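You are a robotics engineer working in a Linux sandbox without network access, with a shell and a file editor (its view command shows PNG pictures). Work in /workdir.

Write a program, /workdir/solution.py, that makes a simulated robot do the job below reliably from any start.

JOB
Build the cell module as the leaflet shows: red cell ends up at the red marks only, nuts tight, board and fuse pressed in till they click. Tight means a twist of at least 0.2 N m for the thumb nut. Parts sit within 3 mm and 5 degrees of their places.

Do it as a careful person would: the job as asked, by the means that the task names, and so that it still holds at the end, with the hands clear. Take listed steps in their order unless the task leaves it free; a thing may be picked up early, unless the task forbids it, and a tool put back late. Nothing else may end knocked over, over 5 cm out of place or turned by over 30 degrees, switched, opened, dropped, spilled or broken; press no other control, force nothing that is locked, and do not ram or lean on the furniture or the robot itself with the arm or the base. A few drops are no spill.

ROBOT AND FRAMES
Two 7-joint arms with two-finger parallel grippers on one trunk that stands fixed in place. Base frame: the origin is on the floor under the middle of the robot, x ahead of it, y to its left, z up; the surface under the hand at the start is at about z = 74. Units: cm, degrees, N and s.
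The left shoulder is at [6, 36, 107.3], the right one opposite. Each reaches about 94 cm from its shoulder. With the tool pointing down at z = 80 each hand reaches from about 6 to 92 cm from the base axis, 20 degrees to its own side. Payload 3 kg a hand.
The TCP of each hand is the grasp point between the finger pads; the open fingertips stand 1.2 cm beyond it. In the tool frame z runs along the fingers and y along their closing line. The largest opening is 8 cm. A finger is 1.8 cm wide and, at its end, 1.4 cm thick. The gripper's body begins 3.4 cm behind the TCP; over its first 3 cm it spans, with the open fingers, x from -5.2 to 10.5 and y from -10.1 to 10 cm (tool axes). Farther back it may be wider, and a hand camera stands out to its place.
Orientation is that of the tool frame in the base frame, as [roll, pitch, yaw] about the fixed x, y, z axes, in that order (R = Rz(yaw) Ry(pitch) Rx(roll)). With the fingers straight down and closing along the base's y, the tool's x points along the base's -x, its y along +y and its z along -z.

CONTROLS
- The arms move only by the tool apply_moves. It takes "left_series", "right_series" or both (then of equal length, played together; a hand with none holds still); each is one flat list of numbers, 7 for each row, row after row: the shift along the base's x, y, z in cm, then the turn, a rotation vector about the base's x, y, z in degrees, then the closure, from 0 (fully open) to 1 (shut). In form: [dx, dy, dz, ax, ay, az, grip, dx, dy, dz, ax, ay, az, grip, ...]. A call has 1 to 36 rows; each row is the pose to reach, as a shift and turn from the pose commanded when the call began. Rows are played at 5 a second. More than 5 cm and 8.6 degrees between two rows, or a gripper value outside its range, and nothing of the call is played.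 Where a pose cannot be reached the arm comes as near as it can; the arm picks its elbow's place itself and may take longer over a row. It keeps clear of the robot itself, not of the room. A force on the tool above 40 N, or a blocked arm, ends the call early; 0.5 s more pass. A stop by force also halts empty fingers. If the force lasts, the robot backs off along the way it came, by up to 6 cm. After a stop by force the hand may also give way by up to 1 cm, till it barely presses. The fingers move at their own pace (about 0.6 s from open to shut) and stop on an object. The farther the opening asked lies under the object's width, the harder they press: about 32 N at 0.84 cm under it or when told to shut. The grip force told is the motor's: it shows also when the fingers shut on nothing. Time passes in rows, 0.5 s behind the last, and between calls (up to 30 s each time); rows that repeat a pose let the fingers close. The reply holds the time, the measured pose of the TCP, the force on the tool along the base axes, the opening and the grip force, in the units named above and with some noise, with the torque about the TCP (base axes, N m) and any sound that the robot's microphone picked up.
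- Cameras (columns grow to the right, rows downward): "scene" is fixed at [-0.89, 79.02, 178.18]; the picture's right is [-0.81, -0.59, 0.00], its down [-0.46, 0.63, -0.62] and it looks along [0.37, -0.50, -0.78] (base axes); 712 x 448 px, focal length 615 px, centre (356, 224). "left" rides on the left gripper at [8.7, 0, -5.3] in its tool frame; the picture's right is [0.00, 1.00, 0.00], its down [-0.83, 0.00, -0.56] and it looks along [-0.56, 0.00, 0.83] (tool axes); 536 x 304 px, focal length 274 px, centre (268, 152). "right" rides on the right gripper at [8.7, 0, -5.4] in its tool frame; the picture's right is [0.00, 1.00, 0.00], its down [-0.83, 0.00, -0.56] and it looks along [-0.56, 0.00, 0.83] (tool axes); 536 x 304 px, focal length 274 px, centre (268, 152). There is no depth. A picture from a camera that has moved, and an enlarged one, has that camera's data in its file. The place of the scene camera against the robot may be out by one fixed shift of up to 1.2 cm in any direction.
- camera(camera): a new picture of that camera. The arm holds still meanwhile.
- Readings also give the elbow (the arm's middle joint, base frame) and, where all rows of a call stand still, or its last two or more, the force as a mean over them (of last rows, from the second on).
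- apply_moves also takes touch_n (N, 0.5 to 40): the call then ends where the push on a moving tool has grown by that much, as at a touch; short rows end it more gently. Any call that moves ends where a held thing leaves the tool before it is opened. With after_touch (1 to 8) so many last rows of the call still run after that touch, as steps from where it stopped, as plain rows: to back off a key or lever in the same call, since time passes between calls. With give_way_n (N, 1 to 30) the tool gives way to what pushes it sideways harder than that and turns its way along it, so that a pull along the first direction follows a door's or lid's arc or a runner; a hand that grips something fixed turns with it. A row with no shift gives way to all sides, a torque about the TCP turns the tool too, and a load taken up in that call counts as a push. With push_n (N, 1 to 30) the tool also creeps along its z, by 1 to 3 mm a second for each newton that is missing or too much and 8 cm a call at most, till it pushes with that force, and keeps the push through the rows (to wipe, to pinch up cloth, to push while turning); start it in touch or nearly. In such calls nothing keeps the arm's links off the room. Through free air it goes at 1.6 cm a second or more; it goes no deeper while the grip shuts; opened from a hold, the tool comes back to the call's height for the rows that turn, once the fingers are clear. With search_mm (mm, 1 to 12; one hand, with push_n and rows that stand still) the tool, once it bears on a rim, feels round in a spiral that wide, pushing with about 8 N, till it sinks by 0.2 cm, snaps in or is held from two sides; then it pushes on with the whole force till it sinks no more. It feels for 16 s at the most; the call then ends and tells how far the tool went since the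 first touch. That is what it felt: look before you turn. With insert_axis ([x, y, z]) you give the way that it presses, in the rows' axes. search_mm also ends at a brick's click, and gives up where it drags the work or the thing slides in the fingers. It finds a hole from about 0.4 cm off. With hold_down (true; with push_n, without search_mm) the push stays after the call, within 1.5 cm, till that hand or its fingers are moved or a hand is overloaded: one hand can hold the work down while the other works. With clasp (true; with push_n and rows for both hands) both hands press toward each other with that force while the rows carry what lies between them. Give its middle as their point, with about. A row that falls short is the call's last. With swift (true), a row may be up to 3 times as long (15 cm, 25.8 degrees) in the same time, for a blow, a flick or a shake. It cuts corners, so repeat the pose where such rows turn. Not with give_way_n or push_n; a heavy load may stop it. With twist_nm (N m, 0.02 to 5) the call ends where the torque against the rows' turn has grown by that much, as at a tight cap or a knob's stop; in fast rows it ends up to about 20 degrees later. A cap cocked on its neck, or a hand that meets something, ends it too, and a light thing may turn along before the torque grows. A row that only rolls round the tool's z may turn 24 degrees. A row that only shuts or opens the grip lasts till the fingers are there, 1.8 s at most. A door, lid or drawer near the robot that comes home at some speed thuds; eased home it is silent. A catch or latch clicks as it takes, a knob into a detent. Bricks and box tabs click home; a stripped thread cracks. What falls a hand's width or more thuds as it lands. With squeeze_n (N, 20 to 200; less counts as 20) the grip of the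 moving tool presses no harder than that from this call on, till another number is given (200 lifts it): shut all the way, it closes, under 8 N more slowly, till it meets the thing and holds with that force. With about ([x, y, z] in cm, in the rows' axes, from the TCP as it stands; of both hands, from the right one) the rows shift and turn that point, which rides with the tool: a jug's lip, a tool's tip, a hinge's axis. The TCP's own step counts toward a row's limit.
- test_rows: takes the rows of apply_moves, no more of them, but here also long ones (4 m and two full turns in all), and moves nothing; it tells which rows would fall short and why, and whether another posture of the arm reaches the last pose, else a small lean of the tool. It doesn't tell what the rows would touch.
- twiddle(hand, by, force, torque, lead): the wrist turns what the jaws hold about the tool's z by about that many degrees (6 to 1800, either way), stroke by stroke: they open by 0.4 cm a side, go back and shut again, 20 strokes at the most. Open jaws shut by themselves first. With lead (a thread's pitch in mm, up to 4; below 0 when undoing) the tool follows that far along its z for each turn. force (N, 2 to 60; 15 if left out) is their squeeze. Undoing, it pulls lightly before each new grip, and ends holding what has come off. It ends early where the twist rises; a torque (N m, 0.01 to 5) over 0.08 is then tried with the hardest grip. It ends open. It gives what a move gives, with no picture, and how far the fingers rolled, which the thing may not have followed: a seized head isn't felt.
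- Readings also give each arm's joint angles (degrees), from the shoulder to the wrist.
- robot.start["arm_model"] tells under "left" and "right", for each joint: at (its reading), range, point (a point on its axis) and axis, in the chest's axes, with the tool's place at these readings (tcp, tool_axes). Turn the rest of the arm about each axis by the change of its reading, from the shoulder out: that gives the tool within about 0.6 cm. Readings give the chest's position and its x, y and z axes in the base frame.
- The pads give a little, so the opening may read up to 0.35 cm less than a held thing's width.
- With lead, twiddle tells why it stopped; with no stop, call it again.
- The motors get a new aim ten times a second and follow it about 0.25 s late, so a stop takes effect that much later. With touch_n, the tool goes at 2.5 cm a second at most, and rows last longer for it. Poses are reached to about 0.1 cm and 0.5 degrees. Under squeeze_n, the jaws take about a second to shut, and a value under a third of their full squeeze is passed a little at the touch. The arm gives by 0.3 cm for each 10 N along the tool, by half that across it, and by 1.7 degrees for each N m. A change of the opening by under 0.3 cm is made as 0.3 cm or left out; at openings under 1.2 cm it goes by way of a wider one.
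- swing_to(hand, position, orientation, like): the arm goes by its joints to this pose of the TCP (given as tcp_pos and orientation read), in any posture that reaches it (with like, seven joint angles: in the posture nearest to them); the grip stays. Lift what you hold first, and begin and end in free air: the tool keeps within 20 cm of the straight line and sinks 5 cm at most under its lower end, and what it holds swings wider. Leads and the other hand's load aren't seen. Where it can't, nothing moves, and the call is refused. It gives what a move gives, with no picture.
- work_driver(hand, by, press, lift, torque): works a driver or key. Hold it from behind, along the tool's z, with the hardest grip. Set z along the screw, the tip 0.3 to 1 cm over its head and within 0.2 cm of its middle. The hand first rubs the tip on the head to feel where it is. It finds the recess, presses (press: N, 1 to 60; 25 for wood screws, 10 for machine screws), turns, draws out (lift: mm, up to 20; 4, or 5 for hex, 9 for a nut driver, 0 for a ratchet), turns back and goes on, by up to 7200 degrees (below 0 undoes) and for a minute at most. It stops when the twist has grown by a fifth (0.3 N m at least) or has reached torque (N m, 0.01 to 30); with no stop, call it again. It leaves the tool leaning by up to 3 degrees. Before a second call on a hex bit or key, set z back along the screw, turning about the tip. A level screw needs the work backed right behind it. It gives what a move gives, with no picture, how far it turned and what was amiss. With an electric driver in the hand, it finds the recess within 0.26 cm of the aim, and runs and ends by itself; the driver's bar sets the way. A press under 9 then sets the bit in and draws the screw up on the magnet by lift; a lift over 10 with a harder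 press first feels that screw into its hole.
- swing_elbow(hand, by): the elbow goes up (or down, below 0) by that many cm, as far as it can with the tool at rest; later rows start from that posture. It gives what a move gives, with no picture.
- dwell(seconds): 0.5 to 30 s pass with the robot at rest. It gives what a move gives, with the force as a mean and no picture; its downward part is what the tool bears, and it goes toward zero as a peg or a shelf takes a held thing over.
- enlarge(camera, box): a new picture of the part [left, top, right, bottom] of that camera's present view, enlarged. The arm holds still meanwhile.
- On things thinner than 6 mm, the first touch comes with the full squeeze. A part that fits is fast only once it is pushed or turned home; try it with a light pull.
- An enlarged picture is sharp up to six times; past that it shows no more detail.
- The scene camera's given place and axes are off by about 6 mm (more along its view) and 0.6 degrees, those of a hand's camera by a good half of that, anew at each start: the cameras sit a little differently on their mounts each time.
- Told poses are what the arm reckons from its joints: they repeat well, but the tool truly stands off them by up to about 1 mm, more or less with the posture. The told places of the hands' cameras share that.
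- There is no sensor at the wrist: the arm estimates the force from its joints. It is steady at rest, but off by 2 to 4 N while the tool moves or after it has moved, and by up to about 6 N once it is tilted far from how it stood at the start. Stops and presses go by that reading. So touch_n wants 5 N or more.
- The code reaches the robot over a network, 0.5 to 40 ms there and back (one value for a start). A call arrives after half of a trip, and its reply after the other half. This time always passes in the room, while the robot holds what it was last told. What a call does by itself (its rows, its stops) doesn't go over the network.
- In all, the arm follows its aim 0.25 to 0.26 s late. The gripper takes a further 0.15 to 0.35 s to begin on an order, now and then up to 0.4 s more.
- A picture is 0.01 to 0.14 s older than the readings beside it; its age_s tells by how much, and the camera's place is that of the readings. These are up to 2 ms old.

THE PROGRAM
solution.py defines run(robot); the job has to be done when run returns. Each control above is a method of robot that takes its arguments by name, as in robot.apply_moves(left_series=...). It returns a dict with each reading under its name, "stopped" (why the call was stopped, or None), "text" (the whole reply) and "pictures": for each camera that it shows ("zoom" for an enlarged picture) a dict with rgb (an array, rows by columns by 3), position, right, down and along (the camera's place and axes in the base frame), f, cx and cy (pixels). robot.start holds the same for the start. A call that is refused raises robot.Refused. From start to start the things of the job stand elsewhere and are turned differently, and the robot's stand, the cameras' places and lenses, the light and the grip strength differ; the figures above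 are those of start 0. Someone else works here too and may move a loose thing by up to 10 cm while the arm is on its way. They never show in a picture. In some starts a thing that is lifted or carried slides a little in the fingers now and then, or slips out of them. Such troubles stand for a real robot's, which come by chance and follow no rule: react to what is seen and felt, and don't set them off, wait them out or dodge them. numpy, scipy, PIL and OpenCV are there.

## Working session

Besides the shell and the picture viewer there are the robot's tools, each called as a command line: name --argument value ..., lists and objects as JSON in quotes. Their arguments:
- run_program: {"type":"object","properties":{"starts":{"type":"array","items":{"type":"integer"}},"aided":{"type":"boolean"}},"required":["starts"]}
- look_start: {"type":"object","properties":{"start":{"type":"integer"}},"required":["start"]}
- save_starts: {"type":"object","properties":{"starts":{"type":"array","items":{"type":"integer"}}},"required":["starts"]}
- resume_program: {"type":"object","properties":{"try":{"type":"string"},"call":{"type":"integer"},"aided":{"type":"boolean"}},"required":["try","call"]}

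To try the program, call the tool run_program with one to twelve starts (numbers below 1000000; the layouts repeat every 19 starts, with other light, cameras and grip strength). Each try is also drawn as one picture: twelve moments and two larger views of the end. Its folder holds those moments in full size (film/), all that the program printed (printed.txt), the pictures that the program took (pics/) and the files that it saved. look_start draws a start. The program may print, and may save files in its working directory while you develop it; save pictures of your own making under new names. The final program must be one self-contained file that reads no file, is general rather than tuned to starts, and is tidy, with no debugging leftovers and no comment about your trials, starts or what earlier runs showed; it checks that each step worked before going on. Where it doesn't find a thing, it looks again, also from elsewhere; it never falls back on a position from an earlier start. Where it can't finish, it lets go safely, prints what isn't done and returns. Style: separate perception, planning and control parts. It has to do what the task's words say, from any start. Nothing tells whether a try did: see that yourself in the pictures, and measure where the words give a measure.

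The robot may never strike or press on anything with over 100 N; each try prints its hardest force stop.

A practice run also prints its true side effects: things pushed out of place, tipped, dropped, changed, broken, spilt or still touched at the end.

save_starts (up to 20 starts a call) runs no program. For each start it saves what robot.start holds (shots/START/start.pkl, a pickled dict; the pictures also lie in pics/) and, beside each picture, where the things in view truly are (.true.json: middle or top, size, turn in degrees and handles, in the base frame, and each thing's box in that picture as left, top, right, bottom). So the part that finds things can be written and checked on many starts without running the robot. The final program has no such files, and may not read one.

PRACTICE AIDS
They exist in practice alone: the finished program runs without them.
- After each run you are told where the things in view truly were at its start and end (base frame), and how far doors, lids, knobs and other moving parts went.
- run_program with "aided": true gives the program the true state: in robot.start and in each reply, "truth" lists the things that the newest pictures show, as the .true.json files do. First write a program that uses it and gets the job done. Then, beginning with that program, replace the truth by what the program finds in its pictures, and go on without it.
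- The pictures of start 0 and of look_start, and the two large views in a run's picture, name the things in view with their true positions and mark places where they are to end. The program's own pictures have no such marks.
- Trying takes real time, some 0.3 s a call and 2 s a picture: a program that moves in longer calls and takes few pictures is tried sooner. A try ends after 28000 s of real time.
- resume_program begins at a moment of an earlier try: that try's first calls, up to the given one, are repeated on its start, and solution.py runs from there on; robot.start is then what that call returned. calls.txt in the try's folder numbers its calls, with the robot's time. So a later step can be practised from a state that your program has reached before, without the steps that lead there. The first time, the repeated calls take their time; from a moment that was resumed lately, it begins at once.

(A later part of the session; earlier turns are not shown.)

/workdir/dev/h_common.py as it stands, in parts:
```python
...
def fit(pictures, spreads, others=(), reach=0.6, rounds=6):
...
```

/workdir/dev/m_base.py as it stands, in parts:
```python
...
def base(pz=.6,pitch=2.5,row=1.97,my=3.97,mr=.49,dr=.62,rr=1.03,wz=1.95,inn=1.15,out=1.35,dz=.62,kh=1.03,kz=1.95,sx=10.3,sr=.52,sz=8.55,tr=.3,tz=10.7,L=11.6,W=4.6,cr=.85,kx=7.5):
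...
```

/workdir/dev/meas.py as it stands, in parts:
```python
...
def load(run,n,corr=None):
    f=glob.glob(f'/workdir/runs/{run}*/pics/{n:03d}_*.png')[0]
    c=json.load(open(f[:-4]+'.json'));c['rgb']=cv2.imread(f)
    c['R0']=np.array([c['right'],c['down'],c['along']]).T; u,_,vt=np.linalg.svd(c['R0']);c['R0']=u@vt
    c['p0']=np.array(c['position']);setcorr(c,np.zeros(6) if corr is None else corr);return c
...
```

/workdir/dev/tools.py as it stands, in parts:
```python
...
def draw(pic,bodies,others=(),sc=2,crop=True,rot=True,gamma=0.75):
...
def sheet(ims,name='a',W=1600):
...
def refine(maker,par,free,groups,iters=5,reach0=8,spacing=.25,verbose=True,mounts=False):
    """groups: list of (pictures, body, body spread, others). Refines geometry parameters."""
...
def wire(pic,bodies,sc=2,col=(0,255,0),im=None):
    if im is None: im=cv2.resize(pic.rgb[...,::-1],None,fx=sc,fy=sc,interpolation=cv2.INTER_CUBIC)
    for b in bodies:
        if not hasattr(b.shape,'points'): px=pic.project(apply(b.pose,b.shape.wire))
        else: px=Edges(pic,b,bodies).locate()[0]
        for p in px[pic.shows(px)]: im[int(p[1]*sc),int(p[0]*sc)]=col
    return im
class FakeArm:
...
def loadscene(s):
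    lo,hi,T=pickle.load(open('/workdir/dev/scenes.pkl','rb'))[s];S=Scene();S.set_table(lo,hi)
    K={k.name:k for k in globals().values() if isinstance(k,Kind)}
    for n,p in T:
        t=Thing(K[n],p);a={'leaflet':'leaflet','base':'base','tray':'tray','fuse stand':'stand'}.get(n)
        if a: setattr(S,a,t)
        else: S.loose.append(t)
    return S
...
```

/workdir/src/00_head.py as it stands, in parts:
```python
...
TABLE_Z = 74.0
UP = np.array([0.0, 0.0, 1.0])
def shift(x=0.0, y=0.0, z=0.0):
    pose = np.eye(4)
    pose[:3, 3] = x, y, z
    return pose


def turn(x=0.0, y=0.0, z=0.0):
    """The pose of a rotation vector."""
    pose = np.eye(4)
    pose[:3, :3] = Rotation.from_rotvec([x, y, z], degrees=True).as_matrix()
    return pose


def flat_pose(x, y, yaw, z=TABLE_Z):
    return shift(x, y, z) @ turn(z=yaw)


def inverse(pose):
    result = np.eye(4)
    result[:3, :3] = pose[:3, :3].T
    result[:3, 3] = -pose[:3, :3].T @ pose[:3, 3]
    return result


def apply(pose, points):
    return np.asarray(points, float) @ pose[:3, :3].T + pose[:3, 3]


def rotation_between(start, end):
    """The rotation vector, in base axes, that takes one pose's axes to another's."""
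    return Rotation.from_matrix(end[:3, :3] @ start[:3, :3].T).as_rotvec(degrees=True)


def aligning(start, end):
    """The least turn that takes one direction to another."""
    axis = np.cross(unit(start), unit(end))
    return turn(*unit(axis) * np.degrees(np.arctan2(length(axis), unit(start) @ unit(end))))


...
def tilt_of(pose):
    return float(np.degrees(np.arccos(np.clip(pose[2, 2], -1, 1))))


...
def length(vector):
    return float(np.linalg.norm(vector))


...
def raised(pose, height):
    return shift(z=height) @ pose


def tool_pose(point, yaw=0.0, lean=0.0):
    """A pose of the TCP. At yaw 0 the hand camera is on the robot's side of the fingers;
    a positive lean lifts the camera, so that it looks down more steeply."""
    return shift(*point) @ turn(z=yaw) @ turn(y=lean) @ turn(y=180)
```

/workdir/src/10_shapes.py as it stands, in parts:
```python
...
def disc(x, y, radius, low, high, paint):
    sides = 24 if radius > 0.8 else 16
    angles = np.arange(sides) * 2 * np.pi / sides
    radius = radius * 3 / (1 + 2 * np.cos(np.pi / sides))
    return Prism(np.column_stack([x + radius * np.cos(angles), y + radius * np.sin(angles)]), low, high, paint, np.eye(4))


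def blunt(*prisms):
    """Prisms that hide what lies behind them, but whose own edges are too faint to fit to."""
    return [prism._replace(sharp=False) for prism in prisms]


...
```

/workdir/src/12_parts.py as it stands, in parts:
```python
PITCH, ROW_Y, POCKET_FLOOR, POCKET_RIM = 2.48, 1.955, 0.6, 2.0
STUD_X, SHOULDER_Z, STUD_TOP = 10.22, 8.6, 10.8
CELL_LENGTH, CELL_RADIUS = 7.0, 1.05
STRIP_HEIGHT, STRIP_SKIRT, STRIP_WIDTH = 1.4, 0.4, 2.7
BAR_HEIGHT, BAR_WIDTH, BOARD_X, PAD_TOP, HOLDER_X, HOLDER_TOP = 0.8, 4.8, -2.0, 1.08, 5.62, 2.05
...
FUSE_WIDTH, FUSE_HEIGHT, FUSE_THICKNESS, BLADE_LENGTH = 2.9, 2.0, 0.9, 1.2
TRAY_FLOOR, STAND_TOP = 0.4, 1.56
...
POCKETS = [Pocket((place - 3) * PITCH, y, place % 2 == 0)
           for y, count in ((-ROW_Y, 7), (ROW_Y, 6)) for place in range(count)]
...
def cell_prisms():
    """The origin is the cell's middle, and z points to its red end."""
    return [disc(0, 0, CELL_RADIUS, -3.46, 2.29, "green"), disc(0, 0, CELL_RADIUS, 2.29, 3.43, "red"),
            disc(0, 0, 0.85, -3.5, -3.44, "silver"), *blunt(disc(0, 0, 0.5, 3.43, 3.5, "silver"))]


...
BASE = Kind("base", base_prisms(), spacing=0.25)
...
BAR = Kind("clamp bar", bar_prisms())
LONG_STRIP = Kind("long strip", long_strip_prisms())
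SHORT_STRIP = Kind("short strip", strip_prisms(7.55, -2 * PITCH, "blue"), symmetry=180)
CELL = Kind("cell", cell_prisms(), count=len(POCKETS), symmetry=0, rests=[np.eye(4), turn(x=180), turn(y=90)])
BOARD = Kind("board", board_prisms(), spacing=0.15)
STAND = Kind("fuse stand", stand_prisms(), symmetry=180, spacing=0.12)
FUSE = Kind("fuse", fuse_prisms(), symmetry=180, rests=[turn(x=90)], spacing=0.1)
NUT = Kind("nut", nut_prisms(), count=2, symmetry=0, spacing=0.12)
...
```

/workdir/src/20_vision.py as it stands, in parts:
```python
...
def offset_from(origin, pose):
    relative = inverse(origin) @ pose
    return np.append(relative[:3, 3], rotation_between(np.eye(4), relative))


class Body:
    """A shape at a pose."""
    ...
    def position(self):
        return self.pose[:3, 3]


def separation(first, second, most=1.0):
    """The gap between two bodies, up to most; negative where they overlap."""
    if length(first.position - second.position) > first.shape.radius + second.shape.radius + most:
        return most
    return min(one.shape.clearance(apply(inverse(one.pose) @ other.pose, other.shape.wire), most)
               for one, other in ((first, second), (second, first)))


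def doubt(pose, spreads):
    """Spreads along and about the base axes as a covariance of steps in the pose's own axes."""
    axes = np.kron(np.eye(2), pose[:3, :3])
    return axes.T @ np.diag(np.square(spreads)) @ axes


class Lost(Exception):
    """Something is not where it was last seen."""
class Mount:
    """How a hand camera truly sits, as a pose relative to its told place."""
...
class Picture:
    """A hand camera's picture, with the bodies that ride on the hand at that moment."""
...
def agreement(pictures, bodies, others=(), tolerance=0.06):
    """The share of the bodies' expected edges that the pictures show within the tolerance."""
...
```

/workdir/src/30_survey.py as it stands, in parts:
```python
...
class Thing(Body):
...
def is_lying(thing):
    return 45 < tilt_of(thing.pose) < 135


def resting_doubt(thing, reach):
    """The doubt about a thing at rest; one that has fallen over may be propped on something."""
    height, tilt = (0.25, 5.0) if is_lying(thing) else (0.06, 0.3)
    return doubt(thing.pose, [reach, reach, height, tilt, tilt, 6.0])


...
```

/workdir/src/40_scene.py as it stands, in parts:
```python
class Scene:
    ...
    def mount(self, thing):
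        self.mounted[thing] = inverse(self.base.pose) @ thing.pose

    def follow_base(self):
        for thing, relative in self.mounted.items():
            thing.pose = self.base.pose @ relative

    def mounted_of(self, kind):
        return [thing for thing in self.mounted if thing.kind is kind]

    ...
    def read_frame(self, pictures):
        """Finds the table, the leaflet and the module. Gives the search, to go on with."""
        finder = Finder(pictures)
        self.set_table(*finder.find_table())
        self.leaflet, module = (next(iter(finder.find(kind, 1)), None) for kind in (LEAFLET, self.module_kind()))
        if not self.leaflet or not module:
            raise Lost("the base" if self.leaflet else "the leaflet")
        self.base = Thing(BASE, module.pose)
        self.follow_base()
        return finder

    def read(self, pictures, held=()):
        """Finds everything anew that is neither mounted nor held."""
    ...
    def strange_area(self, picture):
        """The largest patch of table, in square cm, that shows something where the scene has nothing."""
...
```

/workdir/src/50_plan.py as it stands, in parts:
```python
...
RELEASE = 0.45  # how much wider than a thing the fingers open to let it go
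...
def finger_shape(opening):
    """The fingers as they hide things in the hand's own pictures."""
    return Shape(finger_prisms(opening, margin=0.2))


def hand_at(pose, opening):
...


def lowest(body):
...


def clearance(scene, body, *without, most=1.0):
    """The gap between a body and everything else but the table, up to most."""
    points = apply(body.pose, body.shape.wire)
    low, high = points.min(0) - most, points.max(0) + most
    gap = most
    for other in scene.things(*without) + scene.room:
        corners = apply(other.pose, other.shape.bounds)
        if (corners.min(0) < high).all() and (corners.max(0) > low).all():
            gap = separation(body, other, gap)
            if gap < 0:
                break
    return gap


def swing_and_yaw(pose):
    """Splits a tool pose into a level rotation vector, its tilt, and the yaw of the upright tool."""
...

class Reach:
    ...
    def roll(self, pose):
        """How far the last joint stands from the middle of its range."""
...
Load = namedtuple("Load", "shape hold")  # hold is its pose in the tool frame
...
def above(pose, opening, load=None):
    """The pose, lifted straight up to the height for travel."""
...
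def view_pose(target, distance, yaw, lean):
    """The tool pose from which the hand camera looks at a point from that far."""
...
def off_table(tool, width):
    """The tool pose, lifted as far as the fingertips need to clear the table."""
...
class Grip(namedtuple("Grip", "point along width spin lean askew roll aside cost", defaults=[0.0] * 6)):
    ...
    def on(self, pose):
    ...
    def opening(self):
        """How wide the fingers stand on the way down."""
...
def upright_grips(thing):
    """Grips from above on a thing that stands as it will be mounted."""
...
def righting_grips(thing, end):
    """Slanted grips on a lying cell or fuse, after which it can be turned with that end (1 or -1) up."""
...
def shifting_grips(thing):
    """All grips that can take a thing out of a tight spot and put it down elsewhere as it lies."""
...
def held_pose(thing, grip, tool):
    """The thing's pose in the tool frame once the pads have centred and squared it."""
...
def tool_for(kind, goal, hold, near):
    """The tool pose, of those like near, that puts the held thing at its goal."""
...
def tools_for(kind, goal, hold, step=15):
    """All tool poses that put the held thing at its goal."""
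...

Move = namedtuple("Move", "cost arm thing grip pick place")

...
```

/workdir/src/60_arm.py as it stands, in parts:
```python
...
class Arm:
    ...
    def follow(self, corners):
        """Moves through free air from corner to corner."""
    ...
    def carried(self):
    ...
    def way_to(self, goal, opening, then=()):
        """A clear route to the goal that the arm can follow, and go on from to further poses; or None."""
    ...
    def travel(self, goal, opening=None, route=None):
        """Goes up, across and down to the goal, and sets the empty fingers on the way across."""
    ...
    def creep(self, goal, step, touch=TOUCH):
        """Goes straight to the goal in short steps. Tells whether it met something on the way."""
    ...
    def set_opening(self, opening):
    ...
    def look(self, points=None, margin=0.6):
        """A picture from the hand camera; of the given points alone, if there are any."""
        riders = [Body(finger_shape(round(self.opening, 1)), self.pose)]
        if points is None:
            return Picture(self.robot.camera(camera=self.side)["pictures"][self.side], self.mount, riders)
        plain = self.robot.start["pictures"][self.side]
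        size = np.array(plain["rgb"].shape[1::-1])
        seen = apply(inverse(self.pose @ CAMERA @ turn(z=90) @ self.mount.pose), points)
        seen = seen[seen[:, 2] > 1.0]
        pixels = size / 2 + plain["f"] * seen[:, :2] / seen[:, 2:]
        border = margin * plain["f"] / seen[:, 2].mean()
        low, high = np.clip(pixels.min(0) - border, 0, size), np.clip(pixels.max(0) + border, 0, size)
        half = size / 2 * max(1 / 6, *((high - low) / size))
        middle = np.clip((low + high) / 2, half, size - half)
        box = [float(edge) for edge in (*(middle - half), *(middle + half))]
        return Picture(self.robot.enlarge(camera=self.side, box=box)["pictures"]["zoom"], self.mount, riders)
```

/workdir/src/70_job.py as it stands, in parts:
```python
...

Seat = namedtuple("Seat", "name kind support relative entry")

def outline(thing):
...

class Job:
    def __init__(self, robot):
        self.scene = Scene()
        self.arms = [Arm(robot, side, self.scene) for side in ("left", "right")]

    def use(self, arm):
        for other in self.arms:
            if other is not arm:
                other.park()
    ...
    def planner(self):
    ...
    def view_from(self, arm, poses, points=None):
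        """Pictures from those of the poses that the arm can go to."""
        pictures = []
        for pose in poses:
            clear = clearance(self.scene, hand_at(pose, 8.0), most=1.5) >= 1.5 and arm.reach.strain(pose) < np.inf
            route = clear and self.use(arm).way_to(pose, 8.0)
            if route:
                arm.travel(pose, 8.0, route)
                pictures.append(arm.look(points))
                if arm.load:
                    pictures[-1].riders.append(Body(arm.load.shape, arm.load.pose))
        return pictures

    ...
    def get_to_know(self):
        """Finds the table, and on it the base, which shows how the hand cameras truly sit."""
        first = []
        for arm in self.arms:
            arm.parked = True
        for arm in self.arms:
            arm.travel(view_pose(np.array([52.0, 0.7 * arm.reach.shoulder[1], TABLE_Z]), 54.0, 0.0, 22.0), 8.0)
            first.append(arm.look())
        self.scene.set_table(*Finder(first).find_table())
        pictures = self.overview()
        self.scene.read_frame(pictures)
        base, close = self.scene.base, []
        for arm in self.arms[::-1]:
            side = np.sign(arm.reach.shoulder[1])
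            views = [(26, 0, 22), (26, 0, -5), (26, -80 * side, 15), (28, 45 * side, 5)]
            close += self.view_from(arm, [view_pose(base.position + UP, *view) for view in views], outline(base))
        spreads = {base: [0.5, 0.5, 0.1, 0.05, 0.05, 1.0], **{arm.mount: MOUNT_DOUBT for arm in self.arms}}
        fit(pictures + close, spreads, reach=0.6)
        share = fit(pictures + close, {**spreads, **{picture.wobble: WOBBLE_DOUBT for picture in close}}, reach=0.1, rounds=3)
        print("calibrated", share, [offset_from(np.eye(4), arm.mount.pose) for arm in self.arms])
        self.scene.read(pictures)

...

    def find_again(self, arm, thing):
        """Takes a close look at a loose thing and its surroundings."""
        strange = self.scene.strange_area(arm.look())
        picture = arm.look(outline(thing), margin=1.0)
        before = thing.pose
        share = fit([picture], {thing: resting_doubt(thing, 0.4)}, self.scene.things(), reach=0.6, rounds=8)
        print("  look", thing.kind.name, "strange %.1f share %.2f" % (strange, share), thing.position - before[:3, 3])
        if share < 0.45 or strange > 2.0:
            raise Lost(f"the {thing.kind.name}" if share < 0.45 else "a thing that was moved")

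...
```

View /workdir/runs/012_start1/film.png

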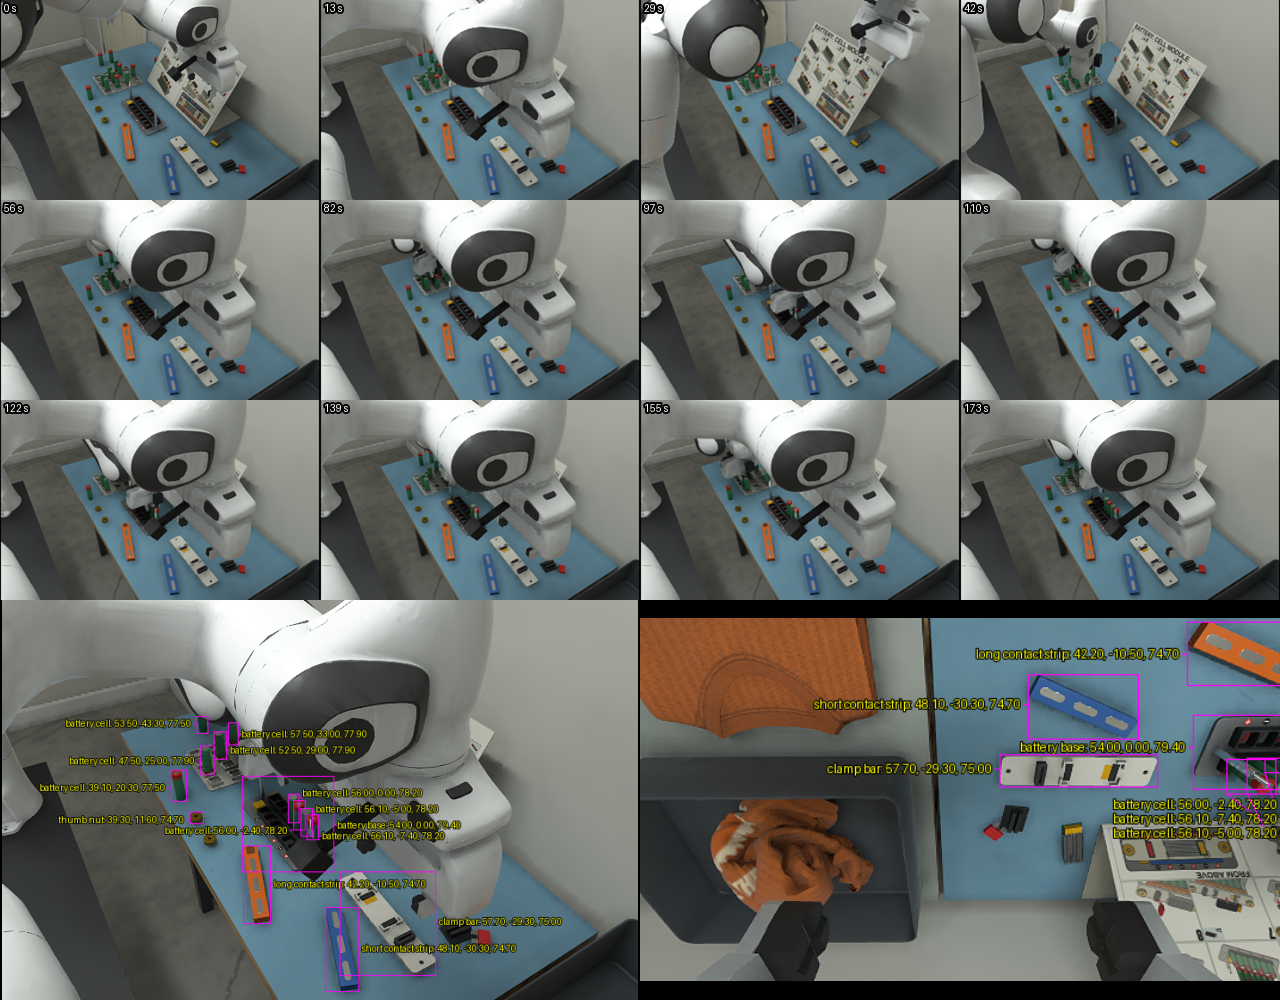

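```bash
cd /workdir; ls runs/012_start1 | head -80 | tr '\n' ' '; cat > dev/show.py <<'EOF'
exec(open('/workdir/dev/tools.py').read())
K={k.name:k for k in list(globals().values()) if isinstance(k,Kind)}
def loadfit(run,n):
    d=pickle.load(open(glob.glob(f'/workdir/runs/{run}*/fit{int(n):03d}.pkl')[0],'rb'));pics=[]
    for c in d['pics']:
        m=Mount();m.pose=c['mount'];pics.append(Picture(c,m,[Body(finger_shape(round(c['open'],1)),c['tool'])]+[Thing(K[a],b) for a,b in c.get('riders',[])]))
    return pics,[Thing(K[n],a) for n,b,a,_ in d['free']],[Thing(K[n],p) for n,p in d['others']],d
if __name__=='__main__':
    ims=[]
    for n in sys.argv[3:]:
        pics,free,oth,d=loadfit(sys.argv[1],n)
        for p in pics: ims.append(draw(p,free,oth,sc=float(sys.argv[2]),crop=False))
    sheet(ims)
EOF
ls runs/012_start1/fit* | wc -l; cat runs/012_start1/calls.txt | sed -n 54,75p | cut -c1-200
```

```text
calls.txt film film.png fit001.pkl fit002.pkl fit003.pkl fit004.pkl fit005.pkl fit006.pkl fit007.pkl fit008.pkl fit009.pkl fit010.pkl fit011.pkl fit012.pkl pics printed.txt solution.py 12
54 60.9 s enlarge
55 76.0 s test_rows
56 80.4 s apply_moves
57 80.4 s camera
58 80.5 s enlarge
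59 82.2 s apply_moves
60 84.0 s apply_moves
61 85.1 s apply_moves
62 86.2 s apply_moves
63 86.2 s test_rows
64 90.0 s apply_moves
65 90.0 s enlarge
66 92.2 s apply_moves
67 92.2 s enlarge
68 93.4 s apply_moves
69 94.9 s apply_moves
70 97.2 s apply_moves
71 98.6 s apply_moves
72 100.4 s apply_moves
73 101.6 s test_rows
74 104.6 s apply_moves
75 104.6 s camera
```

```bash
cd /workdir; python3 dev/show.py 012 1 1 2 3 4 5 6 10 11 12; python3 -c "
import cv2;print(cv2.imread('v/a.png').shape)"
```

```text
(1520, 1072, 3)
```

View /workdir/v/a.png

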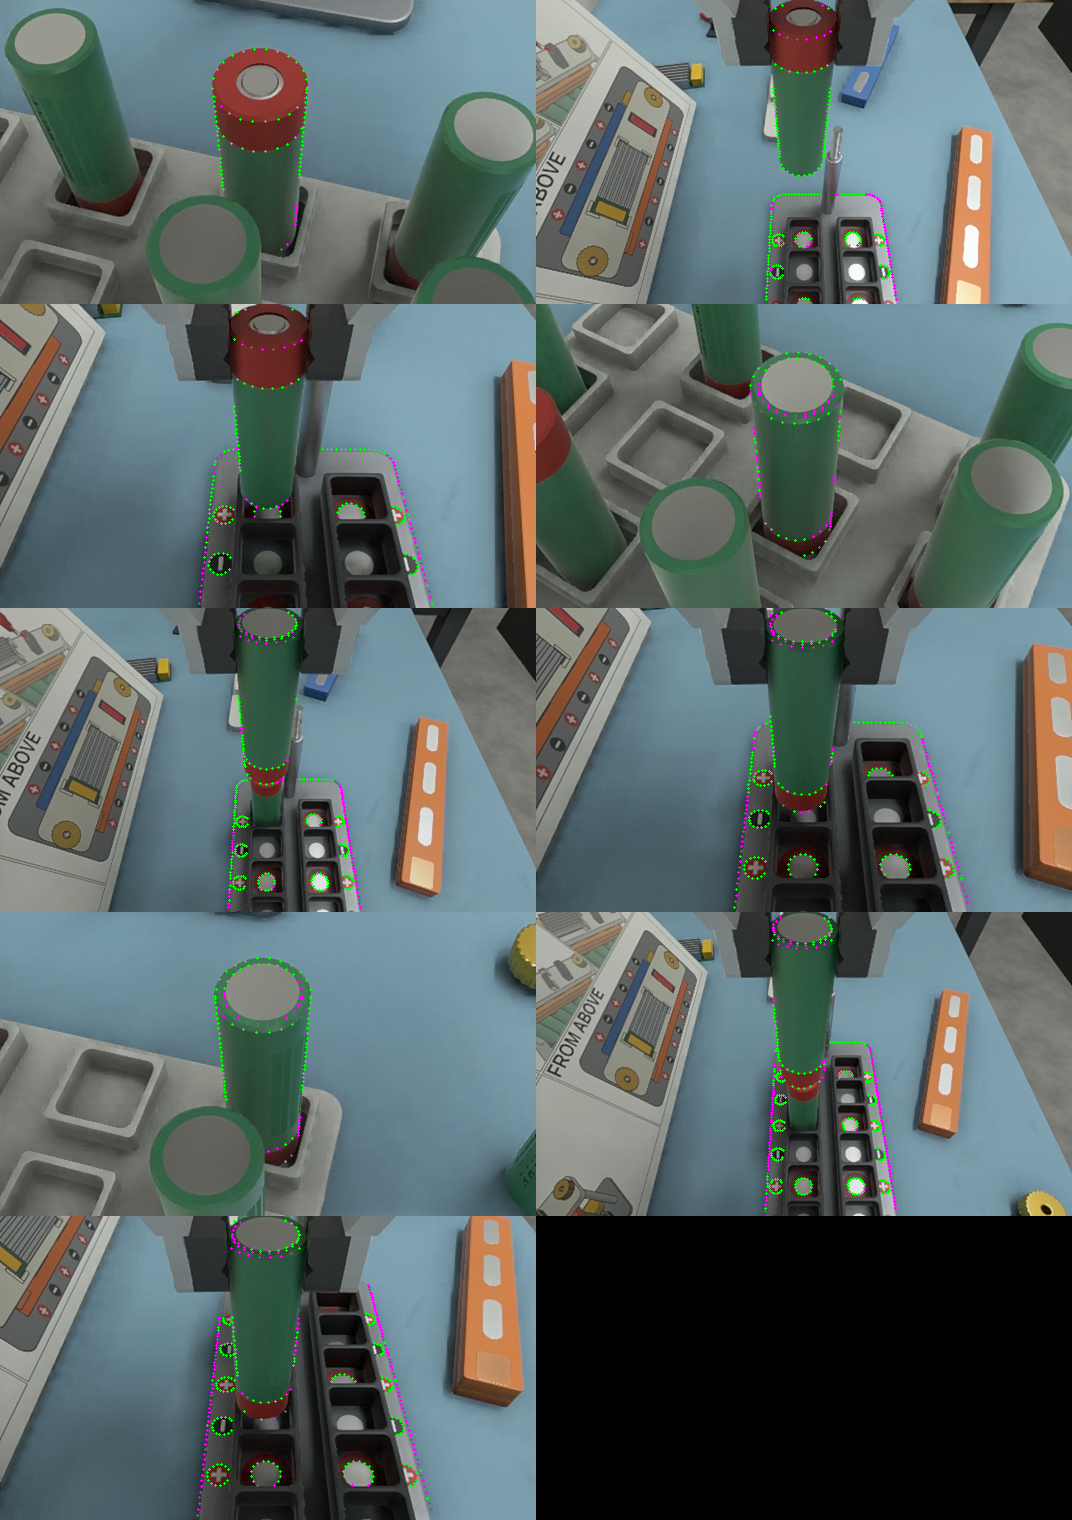

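```bash
cd /workdir; cat > dev/t_cell.py <<'EOF'
import sys;sys.argv=sys.argv[:1];__name__='x'
exec(open('/workdir/dev/show.py').read())
def mk(R,r,zr,lo,hi,c,c2):
    return [disc(0,0,R,-lo,zr,'green'),disc(0,0,R,zr,hi,'red'),*blunt(disc(0,0,c,-3.5,-lo,'green'),disc(0,0,c2,hi,3.42,'red'),disc(0,0,.5,3.4,3.5,'silver')),disc(0,0,r,-3.505,-3.5,'silver')]
par=dict(R=1.05,r=.79,zr=2.29,lo=3.4,hi=3.33,c=.95,c2=.95);G=[]
for n in range(1,13):
    pics,free,oth,d=loadfit('012',n);b=free[0]
    G.append((pics,b,[.1,.1,.02 if n%3==1 else .1,.1 if n%3==1 else 1,.1 if n%3==1 else 1,.01],oth+free[1:]))
refine(mk,par,['R','r','zr','lo','hi'],G,iters=8,reach0=5,spacing=.15)
for p,b,_,o in G: print(round(agreement(p,[b],o),2),(inverse(p[0].riders[0].pose)@b.pose)[:3,3],b.position[2],tilt_of(b.pose))
sheet([draw(G[k][0][0],[G[k][1]],G[k][3],sc=2) for k in(0,3,6,9,1,2,4,5)])
EOF
python3 dev/t_cell.py
```

```text
{'R': 1.037, 'r': 0.81, 'zr': 2.504, 'lo': 3.432, 'hi': 3.638, 'c': 0.95, 'c2': 0.95} med err 0.21
0.95 [-0.062  0.095  9.228] 77.94278007312322 0.21325174676355899
0.97 [-0.107  0.006  3.43 ] 89.44938667892602 1.1787743335522607
0.89 [-0.125 -0.001  3.445] 80.2771068438316 1.6140828772849445
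0.9 [-0.18   0.05   9.248] 77.98368606499852 179.75468963004084
0.96 [-0.16   0.018  3.148] 89.58198011327194 178.7841683130291
0.9 [-0.203 -0.007  3.161] 80.47543242929822 178.06692620465407
0.92 [-0.097  0.094  9.169] 77.96112389786605 0.43801544389043406
0.92 [-0.042 -0.036  3.401] 89.46843736305341 0.6454433698595791
0.85 [-0.101 -0.011  3.487] 80.14327638963887 0.729783032374363
0.89 [-0.246 -0.037  9.191] 78.0191284040321 179.8500712751609
0.96 [-0.078  0.023  3.151] 89.58862677467991 178.27778696680926
0.86 [-0.107  0.023  3.2  ] 80.36213888381641 178.45447447731092
```

View /workdir/v/a.png

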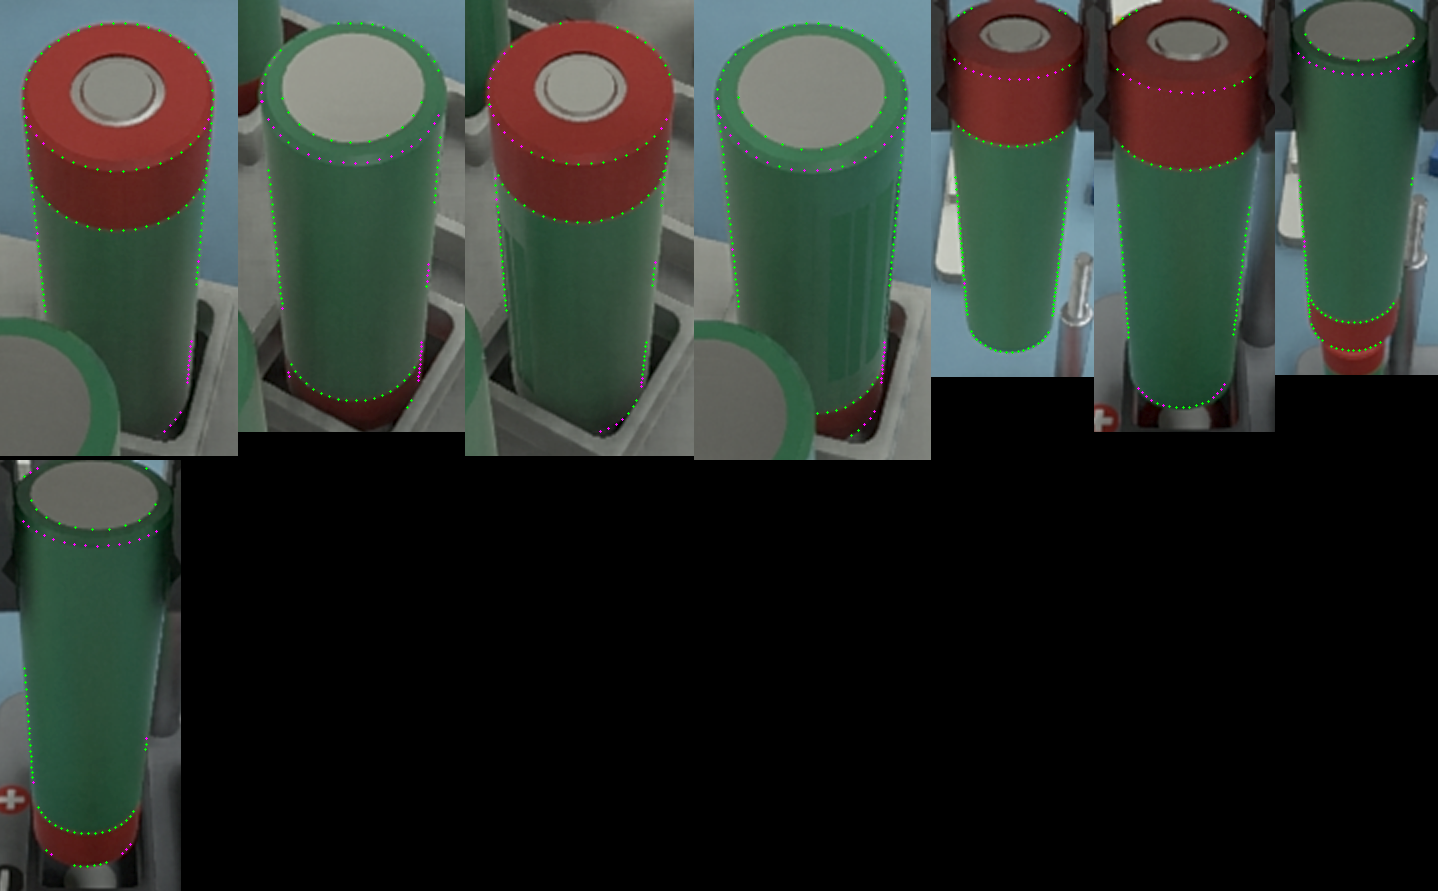

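```bash
cd /workdir; python3 - <<'EOF'
import re
def sub(f,a,b,n=1):
    s=open(f).read();assert s.count(a)>=1,(f,a);open(f,'w').write(s.replace(a,b) if n==0 else s.replace(a,b,n))
sub('src/12_parts.py','disc(0, 0, 0.85, -3.5, -3.44, "silver")','disc(0, 0, 0.81, -3.5, -3.44, "silver")')
sub('src/20_vision.py','''def doubt(pose, spreads):
    """Spreads along and about the base axes as a covariance of steps in the pose's own axes."""
    axes = np.kron(np.eye(2), pose[:3, :3])
    return axes.T @ np.diag(np.square(spreads)) @ axes
''','''def doubt(pose, spreads, pivot=None):
    """Spreads along and about the outer axes as a covariance of steps in the pose's own axes."""
    effect = np.eye(6)
    if pivot is not None:
        effect[:3, 3:] = np.radians(np.cross(np.eye(3), pose[:3, 3] - pivot)).T
    effect = np.kron(np.eye(2), pose[:3, :3].T) @ effect
    return effect @ np.diag(np.square(spreads)) @ effect.T
''')
sub('src/40_scene.py','''    def follow_base(self):
        for thing, relative in self.mounted.items():
''','''    def keep_together(self, leader):
        """Moves the whole module along with one of its parts."""
        self.base.pose = leader.pose @ inverse(self.mounted.get(leader, np.eye(4)))
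        for thing, relative in self.mounted.items():
''')
sub('src/40_scene.py','self.follow_base()','self.keep_together(self.base)')
s=open('src/50_plan.py').read()
a=s.index('Move = namedtuple(');s=s[:a]+'''def levelled(thing):
    """The thing as it would rest on a level top at the origin, turned as little as it takes."""
    pose = shift(*-thing.position) @ thing.pose
    if thing.kind is CELL and is_lying(thing):
        pose = aligning(pose[:3, 2], pose[:3, 2] * [1, 1, 0]) @ pose
    else:
        axis = np.abs(pose[2, :3]).argmax()
        pose = aligning(pose[:3, axis] * np.sign(pose[2, axis]), UP) @ pose
    return raised(pose, -lowest(Body(thing.shape, pose)))


class Seat(namedtuple("Seat", "name kind support relative entry")):
    """The place of a part, relative to the base or the clamp bar. It first meets them entry cm above it."""

    def holder(self, scene):
        return scene.base if self.support is BASE else scene.stand if self.support is STAND else scene.mounted_of(BAR)[0]

    def pose(self, scene):
        return self.holder(scene).pose @ self.relative


IN_STAND = Seat("fuse in its stand", FUSE, STAND, shift(z=STAND_TOP), BLADE_LENGTH)


def assembly_order(base, shoulder):
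    """The seats in the leaflet's order. Each row is filled toward the shoulder, so that the camera sees the next pocket."""
    pockets = sorted(POCKETS, key=lambda pocket: (pocket.y, -length(apply(base.pose, [pocket.x, 0, 0]) - shoulder)))
    cells = [Seat(f"cell {round(x / PITCH) + 4} of the {'long' if y < 0 else 'short'} row", CELL, BASE,
                  shift(x, y, CELL_FOOT + CELL_LENGTH / 2) @ turn(x=0 if red_up else 180), POCKET_RIM - CELL_FOOT)
             for x, y, red_up in pockets]
    strip_z = SHOULDER_Z - STRIP_HEIGHT
    nut_z = SHOULDER_Z + BAR_HEIGHT
    return cells + [
        Seat("blue strip", SHORT_STRIP, BASE, shift(-PITCH / 2, ROW_Y, strip_z), 0.6),
        Seat("orange strip", LONG_STRIP, BASE, shift(0.0, -ROW_Y, strip_z), 0.6),
        Seat("clamp bar", BAR, BASE, shift(z=SHOULDER_Z), STUD_TOP - SHOULDER_Z),
        Seat("first nut", NUT, BAR, shift(-STUD_X, 0.0, BAR_HEIGHT), STUD_TOP - nut_z),
        Seat("second nut", NUT, BAR, shift(STUD_X, 0.0, BAR_HEIGHT), STUD_TOP - nut_z),
        Seat("board", BOARD, BAR, shift(BOARD_X, 0.0, PAD_TOP), 0.6),
        Seat("fuse", FUSE, BAR, shift(HOLDER_X, 0.0, HOLDER_TOP) @ turn(z=90), BLADE_LENGTH)]


Pick = namedtuple("Pick", "cost arm grip pose")
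Move = namedtuple("Move", "cost arm thing grip pick place goal seat")  # seat is None for a spot on the table


class Planner:
    """Chooses the arm, the grip and the poses for moving a thing."""

    LEAST_GAP = 0.05

    def __init__(self, scene, arms):
        self.scene, self.arms, self.gaps = scene, arms, {}

    def cost(self, arm, pose, opening, thing):
        """How awkward a pose of the hand is; infinite where it is out of reach or touches something."""
        strain = arm.reach.strain(pose)
        if strain == np.inf:
            return strain
        key = (thing, round(opening, 1), *np.round(pose[:3].ravel(), 2))
        if key not in self.gaps:
            hand = hand_at(pose, opening)
            self.gaps[key] = clearance(self.scene, hand, thing, most=0.6) if lowest(hand) > TABLE_Z else -1.0
        gap = self.gaps[key]
        return strain + 6 * (0.6 - gap) ** 2 if gap > self.LEAST_GAP else np.inf

    def picks(self, thing, grips, most=16):
        """The best ways to take the thing, some for each arm."""
        picks = []
        for arm in self.arms:
            own = []
            for grip in sorted(grips, key=lambda one: one.cost):
                if len(own) >= most and grip.cost > own[most - 1].cost:
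                    break
                pose = grip.on(thing.pose)
                across = max(0.0, -np.sign(arm.reach.shoulder[1]) * pose[1, 3])
                cost = grip.cost + self.cost(arm, pose, grip.opening(), thing) + across / 10 + 0.5 * arm.parked
                if cost < np.inf and separation(hand_at(pose, grip.opening()), thing) > 0:
                    own = sorted([*own, Pick(cost, arm, grip, pose)], key=lambda pick: pick.cost)
            picks += own[:most]
        return picks

    def places(self, arm, thing, hold, width, goal):
        """(cost, pose) for each pose of the hand that sets the held thing at its goal."""
        for pose in tools_for(thing.kind, goal, hold):
            lifted = off_table(pose, width)
            if tilt_of(pose) > 115 and lifted[2, 3] - pose[2, 3] < 0.35:
                cost = self.cost(arm, lifted, width + RELEASE, thing)
                if cost < np.inf:
                    yield cost, lifted

    def moves(self, thing, picks, goal, seat=None):
        moves = []
        for cost, arm, grip, pick in picks:
            for more, place in self.places(arm, thing, held_pose(thing, grip, pick), grip.width, goal):
                turning = abs(arm.reach.roll(place) - arm.reach.roll(pick)) / 300
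                if thing.kind is not CELL or not seat or abs(place[:3, 0] @ self.scene.base.pose[:3, 0]) > 0.99:
                    moves.append(Move(cost + more + turning, arm, thing, grip, pick, place, goal, seat))
        return moves

    def free_spots(self, thing, room, most):
        """Points of the table with that much room round them, those near the thing and the module first."""
        scene = self.scene
        xs, ys = (np.arange(low + room + 1, high - room - 1, 2.0) for low, high in zip(scene.low, scene.high))
        spots = np.array(list(itertools.product(xs, ys))).reshape(-1, 2)
        taken = np.vstack([apply(other.pose, other.shape.wire[::3])[:, :2] for other in scene.things(thing)])
        gaps = cKDTree(taken).query(spots)[0]
        away = np.linalg.norm(spots - (thing.position[:2] + scene.base.position[:2]) / 2, axis=1)
        chosen = []
        for index in np.argsort(away / 8 - np.minimum(gaps, 9)):
            spot = spots[index]
            if gaps[index] > room and spot[0] < scene.leaflet.position[0] - room and all(length(spot - other) > 5 for other in chosen):
                chosen.append(spot)
        return chosen[:most]

    def table_goals(self, thing, rest, most=8):
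        """Poses on free parts of the table in which the thing rests in that way."""
        turns = [0] if not thing.kind.symmetry and abs(rest[2, 2]) > 0.9 else sorted(range(-150, 181, 30), key=abs)
        for (x, y), yaw in itertools.product(self.free_spots(thing, 4.0, most), turns):
            goal = flat_pose(x, y, yaw) @ rest
            body = Body(thing.shape, goal)
            corners = outline(body)[:, :2]
            on_table = (corners > self.scene.low + 2).all() and (corners < self.scene.high - 2).all()
            if on_table and clearance(self.scene, body, thing, most=2.0) >= 2.0:
                yield goal

    def stopovers(self, thing, seat):
        """(grips, goals, seat) for the ways to stand the thing up, and to shift it as it rests."""
        if is_lying(thing) and thing.kind is FUSE:
            yield righting_grips(thing, 1), [IN_STAND.pose(self.scene)], IN_STAND
        if is_lying(thing) and thing.kind is CELL:
            end = np.sign(seat.relative[2, 2])
            yield righting_grips(thing, end), self.table_goals(thing, CELL.rests[int(end < 0)]), None
        yield shifting_grips(thing), self.table_goals(thing, levelled(thing)), None

    def first_moves(self, thing, seat, count):
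        """Moves that begin a way of that many moves from where the thing is to its seat."""
        if count == 1:
            goal = seat.pose(self.scene)
            ready = thing.pose[:3, 2] @ goal[:3, 2] > 0.9
            return self.moves(thing, self.picks(thing, upright_grips(thing)), goal, seat) if ready else []
        start = thing.pose
        for grips, goals, stop in self.stopovers(thing, seat):
            picks, found, tried = None, [], 0
            for goal in goals:
                thing.pose = goal
                after = [move.cost for move in self.first_moves(thing, seat, count - 1)]
                thing.pose = start
                if after:
                    picks = self.picks(thing, grips) if picks is None else picks
                    found += [move._replace(cost=move.cost + min(after)) for move in self.moves(thing, picks, goal, stop)]
                    tried += bool(found)
                    if not picks or tried >= 6:
                        break
            if found:
                return found
        return []

    def choices(self, seat):
        """Lists of moves toward filling the seat; the first lists lead there in the fewest moves."""
        goal = seat.pose(self.scene)
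        things = [thing for thing in self.scene.loose if thing.kind is seat.kind and thing.pose[:3, 2] @ goal[:3, 2] > -0.7]
        things.sort(key=lambda thing: length(thing.position - goal[:3, 3]))
        for count in (1, 2, 3, 4):
            for group in (things[:3], things[3:]):
                moves = [move for thing in group for move in self.first_moves(thing, seat, count)]
                if moves:
                    yield sorted(moves, key=lambda move: move.cost)
'''
open('src/50_plan.py','w').write(s)
sub('src/12_parts.py','CELL_LENGTH, CELL_RADIUS = 7.0, 1.05','CELL_LENGTH, CELL_RADIUS, CELL_FOOT = 7.0, 1.05, 0.68')
sub('src/20_vision.py','''def separation(''','''def outline(body):
    """The corners of the box round a body."""
    return apply(body.pose, body.shape.bounds)


def separation(''')
sub('src/50_plan.py','corners = apply(other.pose, other.shape.bounds)','corners = outline(other)')
EOF
cat > dev/t_plan.py <<'EOF'
exec(open('/workdir/dev/tools.py').read())
arms=[FakeArm('left'),FakeArm('right')]
for s in map(int,sys.argv[1:]):
    S=loadscene(s);txt=[];T0=time.time()
    for seat in assembly_order(S.base,arms[0].reach.shoulder):
        w=[]
        for k in range(5):
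            t0=time.time();ms=next(Planner(S,arms).choices(seat),None)
            if not ms: w.append('NONE %.0fs'%(time.time()-t0));break
            m=ms[0];g=m.grip;m.thing.pose=m.goal
            if m.seat is seat:
                S.loose.remove(m.thing);S.mount(m.thing)
                w.append(m.arm.side[0].upper()+('%.0f'%m.cost if m.cost>2.5 else ''));break
            w.append('%s(%s s%d l%d a%d r%d c%.1f %.0fs)'%(m.arm.side[0],'st' if m.seat else '%.0f,%.0f'%tuple(m.goal[:2,3]),g.spin,g.lean,g.askew,g.roll,m.cost,time.time()-t0))
        txt.append(('' if seat.kind is CELL else seat.kind.name[:4]+':')+''.join(w))
        if w[-1][0]=='N' and seat.kind is BAR: break
    print(s,'%.0fs'%(time.time()-T0),' '.join(txt),flush=True)
EOF
(timeout 550 python3 dev/t_plan.py 0 1 2 3 4 5 6 7 8 > /tmp/a.txt 2>&1 &  timeout 550 python3 dev/t_plan.py 9 10 11 12 13 14 15 16 17 18 > /tmp/b.txt 2>&1; wait); cat /tmp/a.txt /tmp/b.txt
```

```text
Traceback (most recent call last):
  File "/workdir/dev/t_plan.py", line 8, in <module>
    t0=time.time();ms=next(Planner(S,arms).choices(seat),None)
                      ~~~~^^^^^^^^^^^^^^^^^^^^^^^^^^^^^^^^^^^^
  File "/workdir/src/50_plan.py", line 396, in choices
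    goal = seat.pose(self.scene)
           ^^^^^^^^^
AttributeError: 'Seat' object has no attribute 'pose'
Traceback (most recent call last):
  File "/workdir/dev/t_plan.py", line 8, in <module>
    t0=time.time();ms=next(Planner(S,arms).choices(seat),None)
                      ~~~~^^^^^^^^^^^^^^^^^^^^^^^^^^^^^^^^^^^^
  File "/workdir/src/50_plan.py", line 396, in choices
    goal = seat.pose(self.scene)
           ^^^^^^^^^
AttributeError: 'Seat' object has no attribute 'pose'
```

```bash
cd /workdir; python3 - <<'EOF'
s=open('src/70_job.py').read()
a=s.index('Seat = namedtuple');b=s.index('class Job:');s=s[:a]+'\n'+s[b:]
a=s.index('    def find_again');s=s[:a]+'''    def find_again(self, arm, thing, yaw):
        """Takes a close look at a loose thing and its surroundings; at one that lies, from two sides."""
        strange = self.scene.strange_area(arm.look())
        pictures = [arm.look(outline(thing), margin=1.0)]
        if is_lying(thing):
            poses = [view_pose(thing.position, 24.0, yaw, lean) for lean in (-8.0, 32.0)]
            pictures += self.view_from(arm, poses, outline(thing))
        before = thing.pose  #D
        share = fit(pictures, {thing: resting_doubt(thing, 0.4)}, self.scene.things(), reach=0.6, rounds=8)
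        print("  look", thing.kind.name, "strange %.1f share %.2f" % (strange, share), thing.position - before[:3, 3], thing.position)  #D
        if share < 0.45 or strange > 2.0:
            raise Lost(f"the {thing.kind.name}" if share < 0.45 else "a thing that was moved")

    def check_hold(self, arm):
        """Measures how the load sits in the fingers."""
        load = arm.load
        picture = arm.look(outline(load))
        picture.riders.pop()
        expected = load.pose
        for size in (1.0, 4.0):
            load.pose = expected
            spreads = doubt(arm.hold, [0.08 * size, 0.03, 0.15 * size, 0.3, 1.0 * size, 0.3], pivot=0.4 * UP)
            share = fit([picture], {load: spreads}, self.scene.things(), reach=0.2 * size, rounds=8)
            print("  hold %.2f" % share, (inverse(arm.pose) @ load.pose)[:3, 3] - arm.hold[:3, 3], rotation_between(arm.hold, inverse(arm.pose) @ load.pose))  #D
            if share > 0.55:
                arm.hold = inverse(arm.pose) @ load.pose
                return
        load.pose = expected
        raise Lost(f"the {load.kind.name} in the fingers")

    def check_place(self, thing, pictures):
        """Measures where the base, the clamp bar or the fuse stand is."""
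        before = thing.pose  #D
        spreads = doubt(thing.pose, [0.2, 0.2, 0.04, 0.05, 0.05, 0.5])
        share = fit(pictures, {thing: spreads}, self.scene.things(), reach=0.4, rounds=8)
        print("  place", thing.kind.name, len(pictures), "%.2f" % share, offset_from(before, thing.pose))  #D
        if share < 0.35:
            raise Lost(f"the {thing.kind.name}")
        if thing is not self.scene.stand:
            self.scene.keep_together(thing)

    # Moving things

    def first_feasible(self, seat):
        """The best move toward the seat that its arm can follow, with the route to its start."""
        for moves in self.planner().choices(seat):
            for move in moves[:3] + moves[3:60:6]:
                arm, grip = self.use(move.arm), move.grip
                load = Load(move.thing.shape, held_pose(move.thing, grip, move.pick))
                over = [above(pose, grip.width, load) for pose in (move.pick, move.place)]
                if arm.way_to(above(move.pick, grip.opening()), grip.opening(), then=[move.pick, *over, move.place]):
                    return move
        raise Lost(f"a way to take the {seat.kind.name}")

    def take(self, move):
        arm, thing, grip = move.arm, move.thing, move.grip
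        yaw = swing_and_yaw(move.pick)[1]
        arm.travel(above(tool_pose(move.pick[:3, 3], yaw), 8.0), 8.0)
        self.find_again(arm, thing, yaw)
        pick = grip.on(thing.pose)
        hand = hand_at(pick, grip.opening())
        if clearance(self.scene, hand, thing) < 0:
            raise Lost(f"the room round the {thing.kind.name}")
        arm.travel(above(pick, grip.opening()), grip.opening())
        arm.follow([raised(pick, outline(thing)[:, 2].max() + 0.7 - lowest(hand))])
        if arm.creep(pick, 0.35) and arm.pose[2, 3] - pick[2, 3] > 0.25:
            raise Lost(f"the room round the {thing.kind.name}")
        arm.set_opening(0.0)
        print("  gripped", arm.side, arm.opening, np.round(grip[0], 1), grip[1:], (arm.pose[:3, 3] - pick[:3, 3]))  #D
        if not -0.5 < arm.opening - grip.width < 0.25:
            arm.set_opening(grip.opening())
            raise Lost(f"the {thing.kind.name}")
        arm.load, arm.hold, arm.width = thing, held_pose(thing, grip, arm.pose), grip.width
        self.scene.loose.remove(thing)
        arm.follow([raised(arm.pose, 1.5)])

    def let_go(self, arm):
        """Opens the fingers as far as there is room, and lifts the hand."""
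        thing, arm.load = arm.load, None
        wider = [min(8.0, arm.width + more) for more in (2.0, 1.0)]
        arm.set_opening(next((opening for opening in wider if clearance(self.scene, hand_at(arm.pose, opening)) > 0.3
                              and lowest(hand_at(arm.pose, opening)) > TABLE_Z + 0.05), arm.width + RELEASE))
        arm.follow([raised(arm.pose, 1.5), above(arm.pose, arm.opening)])
        return thing

    def put_down(self, arm, goal, near):
        """Sets the load down on a free spot of the table."""
        def place():
            return off_table(tool_for(arm.load.kind, goal, arm.hold, near), arm.width)

        arm.travel(above(place(), arm.opening, arm.carried()))
        if self.scene.strange_area(arm.look()) > 2.0:
            raise Lost("a thing that was moved")
        self.check_hold(arm)
        arm.follow([raised(place(), arm.pose[2, 3] - place()[2, 3]), raised(place(), 0.8)])
        met = arm.creep(raised(place(), -0.1), 0.12)
        print("  put down", met, arm.pose[2, 3] - place()[2, 3])  #D
        thing = self.let_go(arm)
        thing.pose = goal
        self.scene.loose.append(thing)

    def line_up(self, arm, seat, near):
        """Brings the load just over its seat, by close looks at both. Gives the hand's pose with the load home."""
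        def place():
            return tool_for(seat.kind, seat.pose(self.scene), arm.hold, near)

        holder, hover = seat.holder(self.scene), above(place(), arm.opening, arm.carried())
        if seat.kind is CELL:
            views = [hover]
        else:
            across = holder.pose[:3, 1] * (12.0 if seat.support is BASE else 6.0)
            views = [shift(*side * across) @ raised(hover, 5.0) for side in (-1, 1)]
        pictures = self.view_from(arm, views, outline(holder))
        self.check_place(holder, pictures)
        arm.travel(above(place(), arm.opening, arm.carried()))
        self.check_hold(arm)
        arm.follow([raised(place(), arm.pose[2, 3] - place()[2, 3]), raised(place(), seat.entry + 0.6)])
        if seat.kind is CELL:
            spot = seat.pose(self.scene)[:3, 3]
            self.check_place(holder, [arm.look(spot + list(itertools.product((-5, 5), (-5, 5), (-3,))))])
        arm.follow([raised(place(), seat.entry + 0.3)])
        return place()

    def lower_in(self, arm, seat, home):
        met = arm.creep(raised(home, seat.entry - 0.3), 0.1) or arm.creep(raised(home, -0.2), 0.15)
        print("  seat", met, "%.2f" % (arm.pose[2, 3] - home[2, 3]), arm.reply[arm.side + "_wrist_force"], arm.pose[:2, 3] - home[:2, 3])  #D

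    def deliver(self, move):
        arm, seat = move.arm, move.seat
        if not seat:
            return self.put_down(arm, move.goal, move.place)
        home = self.line_up(arm, seat, move.place)
        self.lower_in(arm, seat, home)
        if arm.pose[2, 3] - home[2, 3] > 0.4:
            raise Lost("the seat")
        thing = self.let_go(arm)
        thing.pose = seat.pose(self.scene)
        if seat is IN_STAND:
            self.scene.loose.append(thing)
        else:
            self.scene.mount(thing)

    def install(self, seat):
        for _ in range(5):
            move = self.first_feasible(seat)
            self.take(move)
            self.deliver(move)
            if move.seat is seat:
                return
'''
s=s.replace('''                pictures.append(arm.look(points))
                if arm.load:
                    pictures[-1].riders.append(Body(arm.load.shape, arm.load.pose))
''','''                pictures.append(arm.look(points))
''').replace('''offset_from(np.eye(4), arm.mount.pose) for arm in self.arms])''','''offset_from(np.eye(4), arm.mount.pose) for arm in self.arms])  #D''')
open('src/70_job.py','w').write(s)
s=open('src/60_arm.py').read()
s=s.replace('''self.pose)]
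        if points is None:''','''self.pose)]
        if self.load:
            riders.append(Thing(self.load.kind, self.load.pose))
        if points is None:''')
open('src/60_arm.py','w').write(s)
EOF
(timeout 550 python3 dev/t_plan.py 0 1 2 3 4 5 6 7 8 > /tmp/a.txt 2>&1 &  timeout 550 python3 dev/t_plan.py 9 10 11 12 13 14 15 16 17 18 > /tmp/b.txt 2>&1; wait); cat /tmp/a.txt /tmp/b.txt
```

```text
0 338s L L L L L L L L L L R4 L l(47,47 s90 l0 a0 r0 c4.6 5s)l(43,41 s0 l48 a0 r0 c2.5 1s)L shor:R long:R clam:R nut:R nut:L boar:R fuse:NONE 322s
9 379s R L L L L L L R L L L L L shor:R long:R3 clam:R nut:R nut:R boar:r(56,-33 s180 l0 a0 r0 c1.4 0s)R fuse:NONE 369s
```

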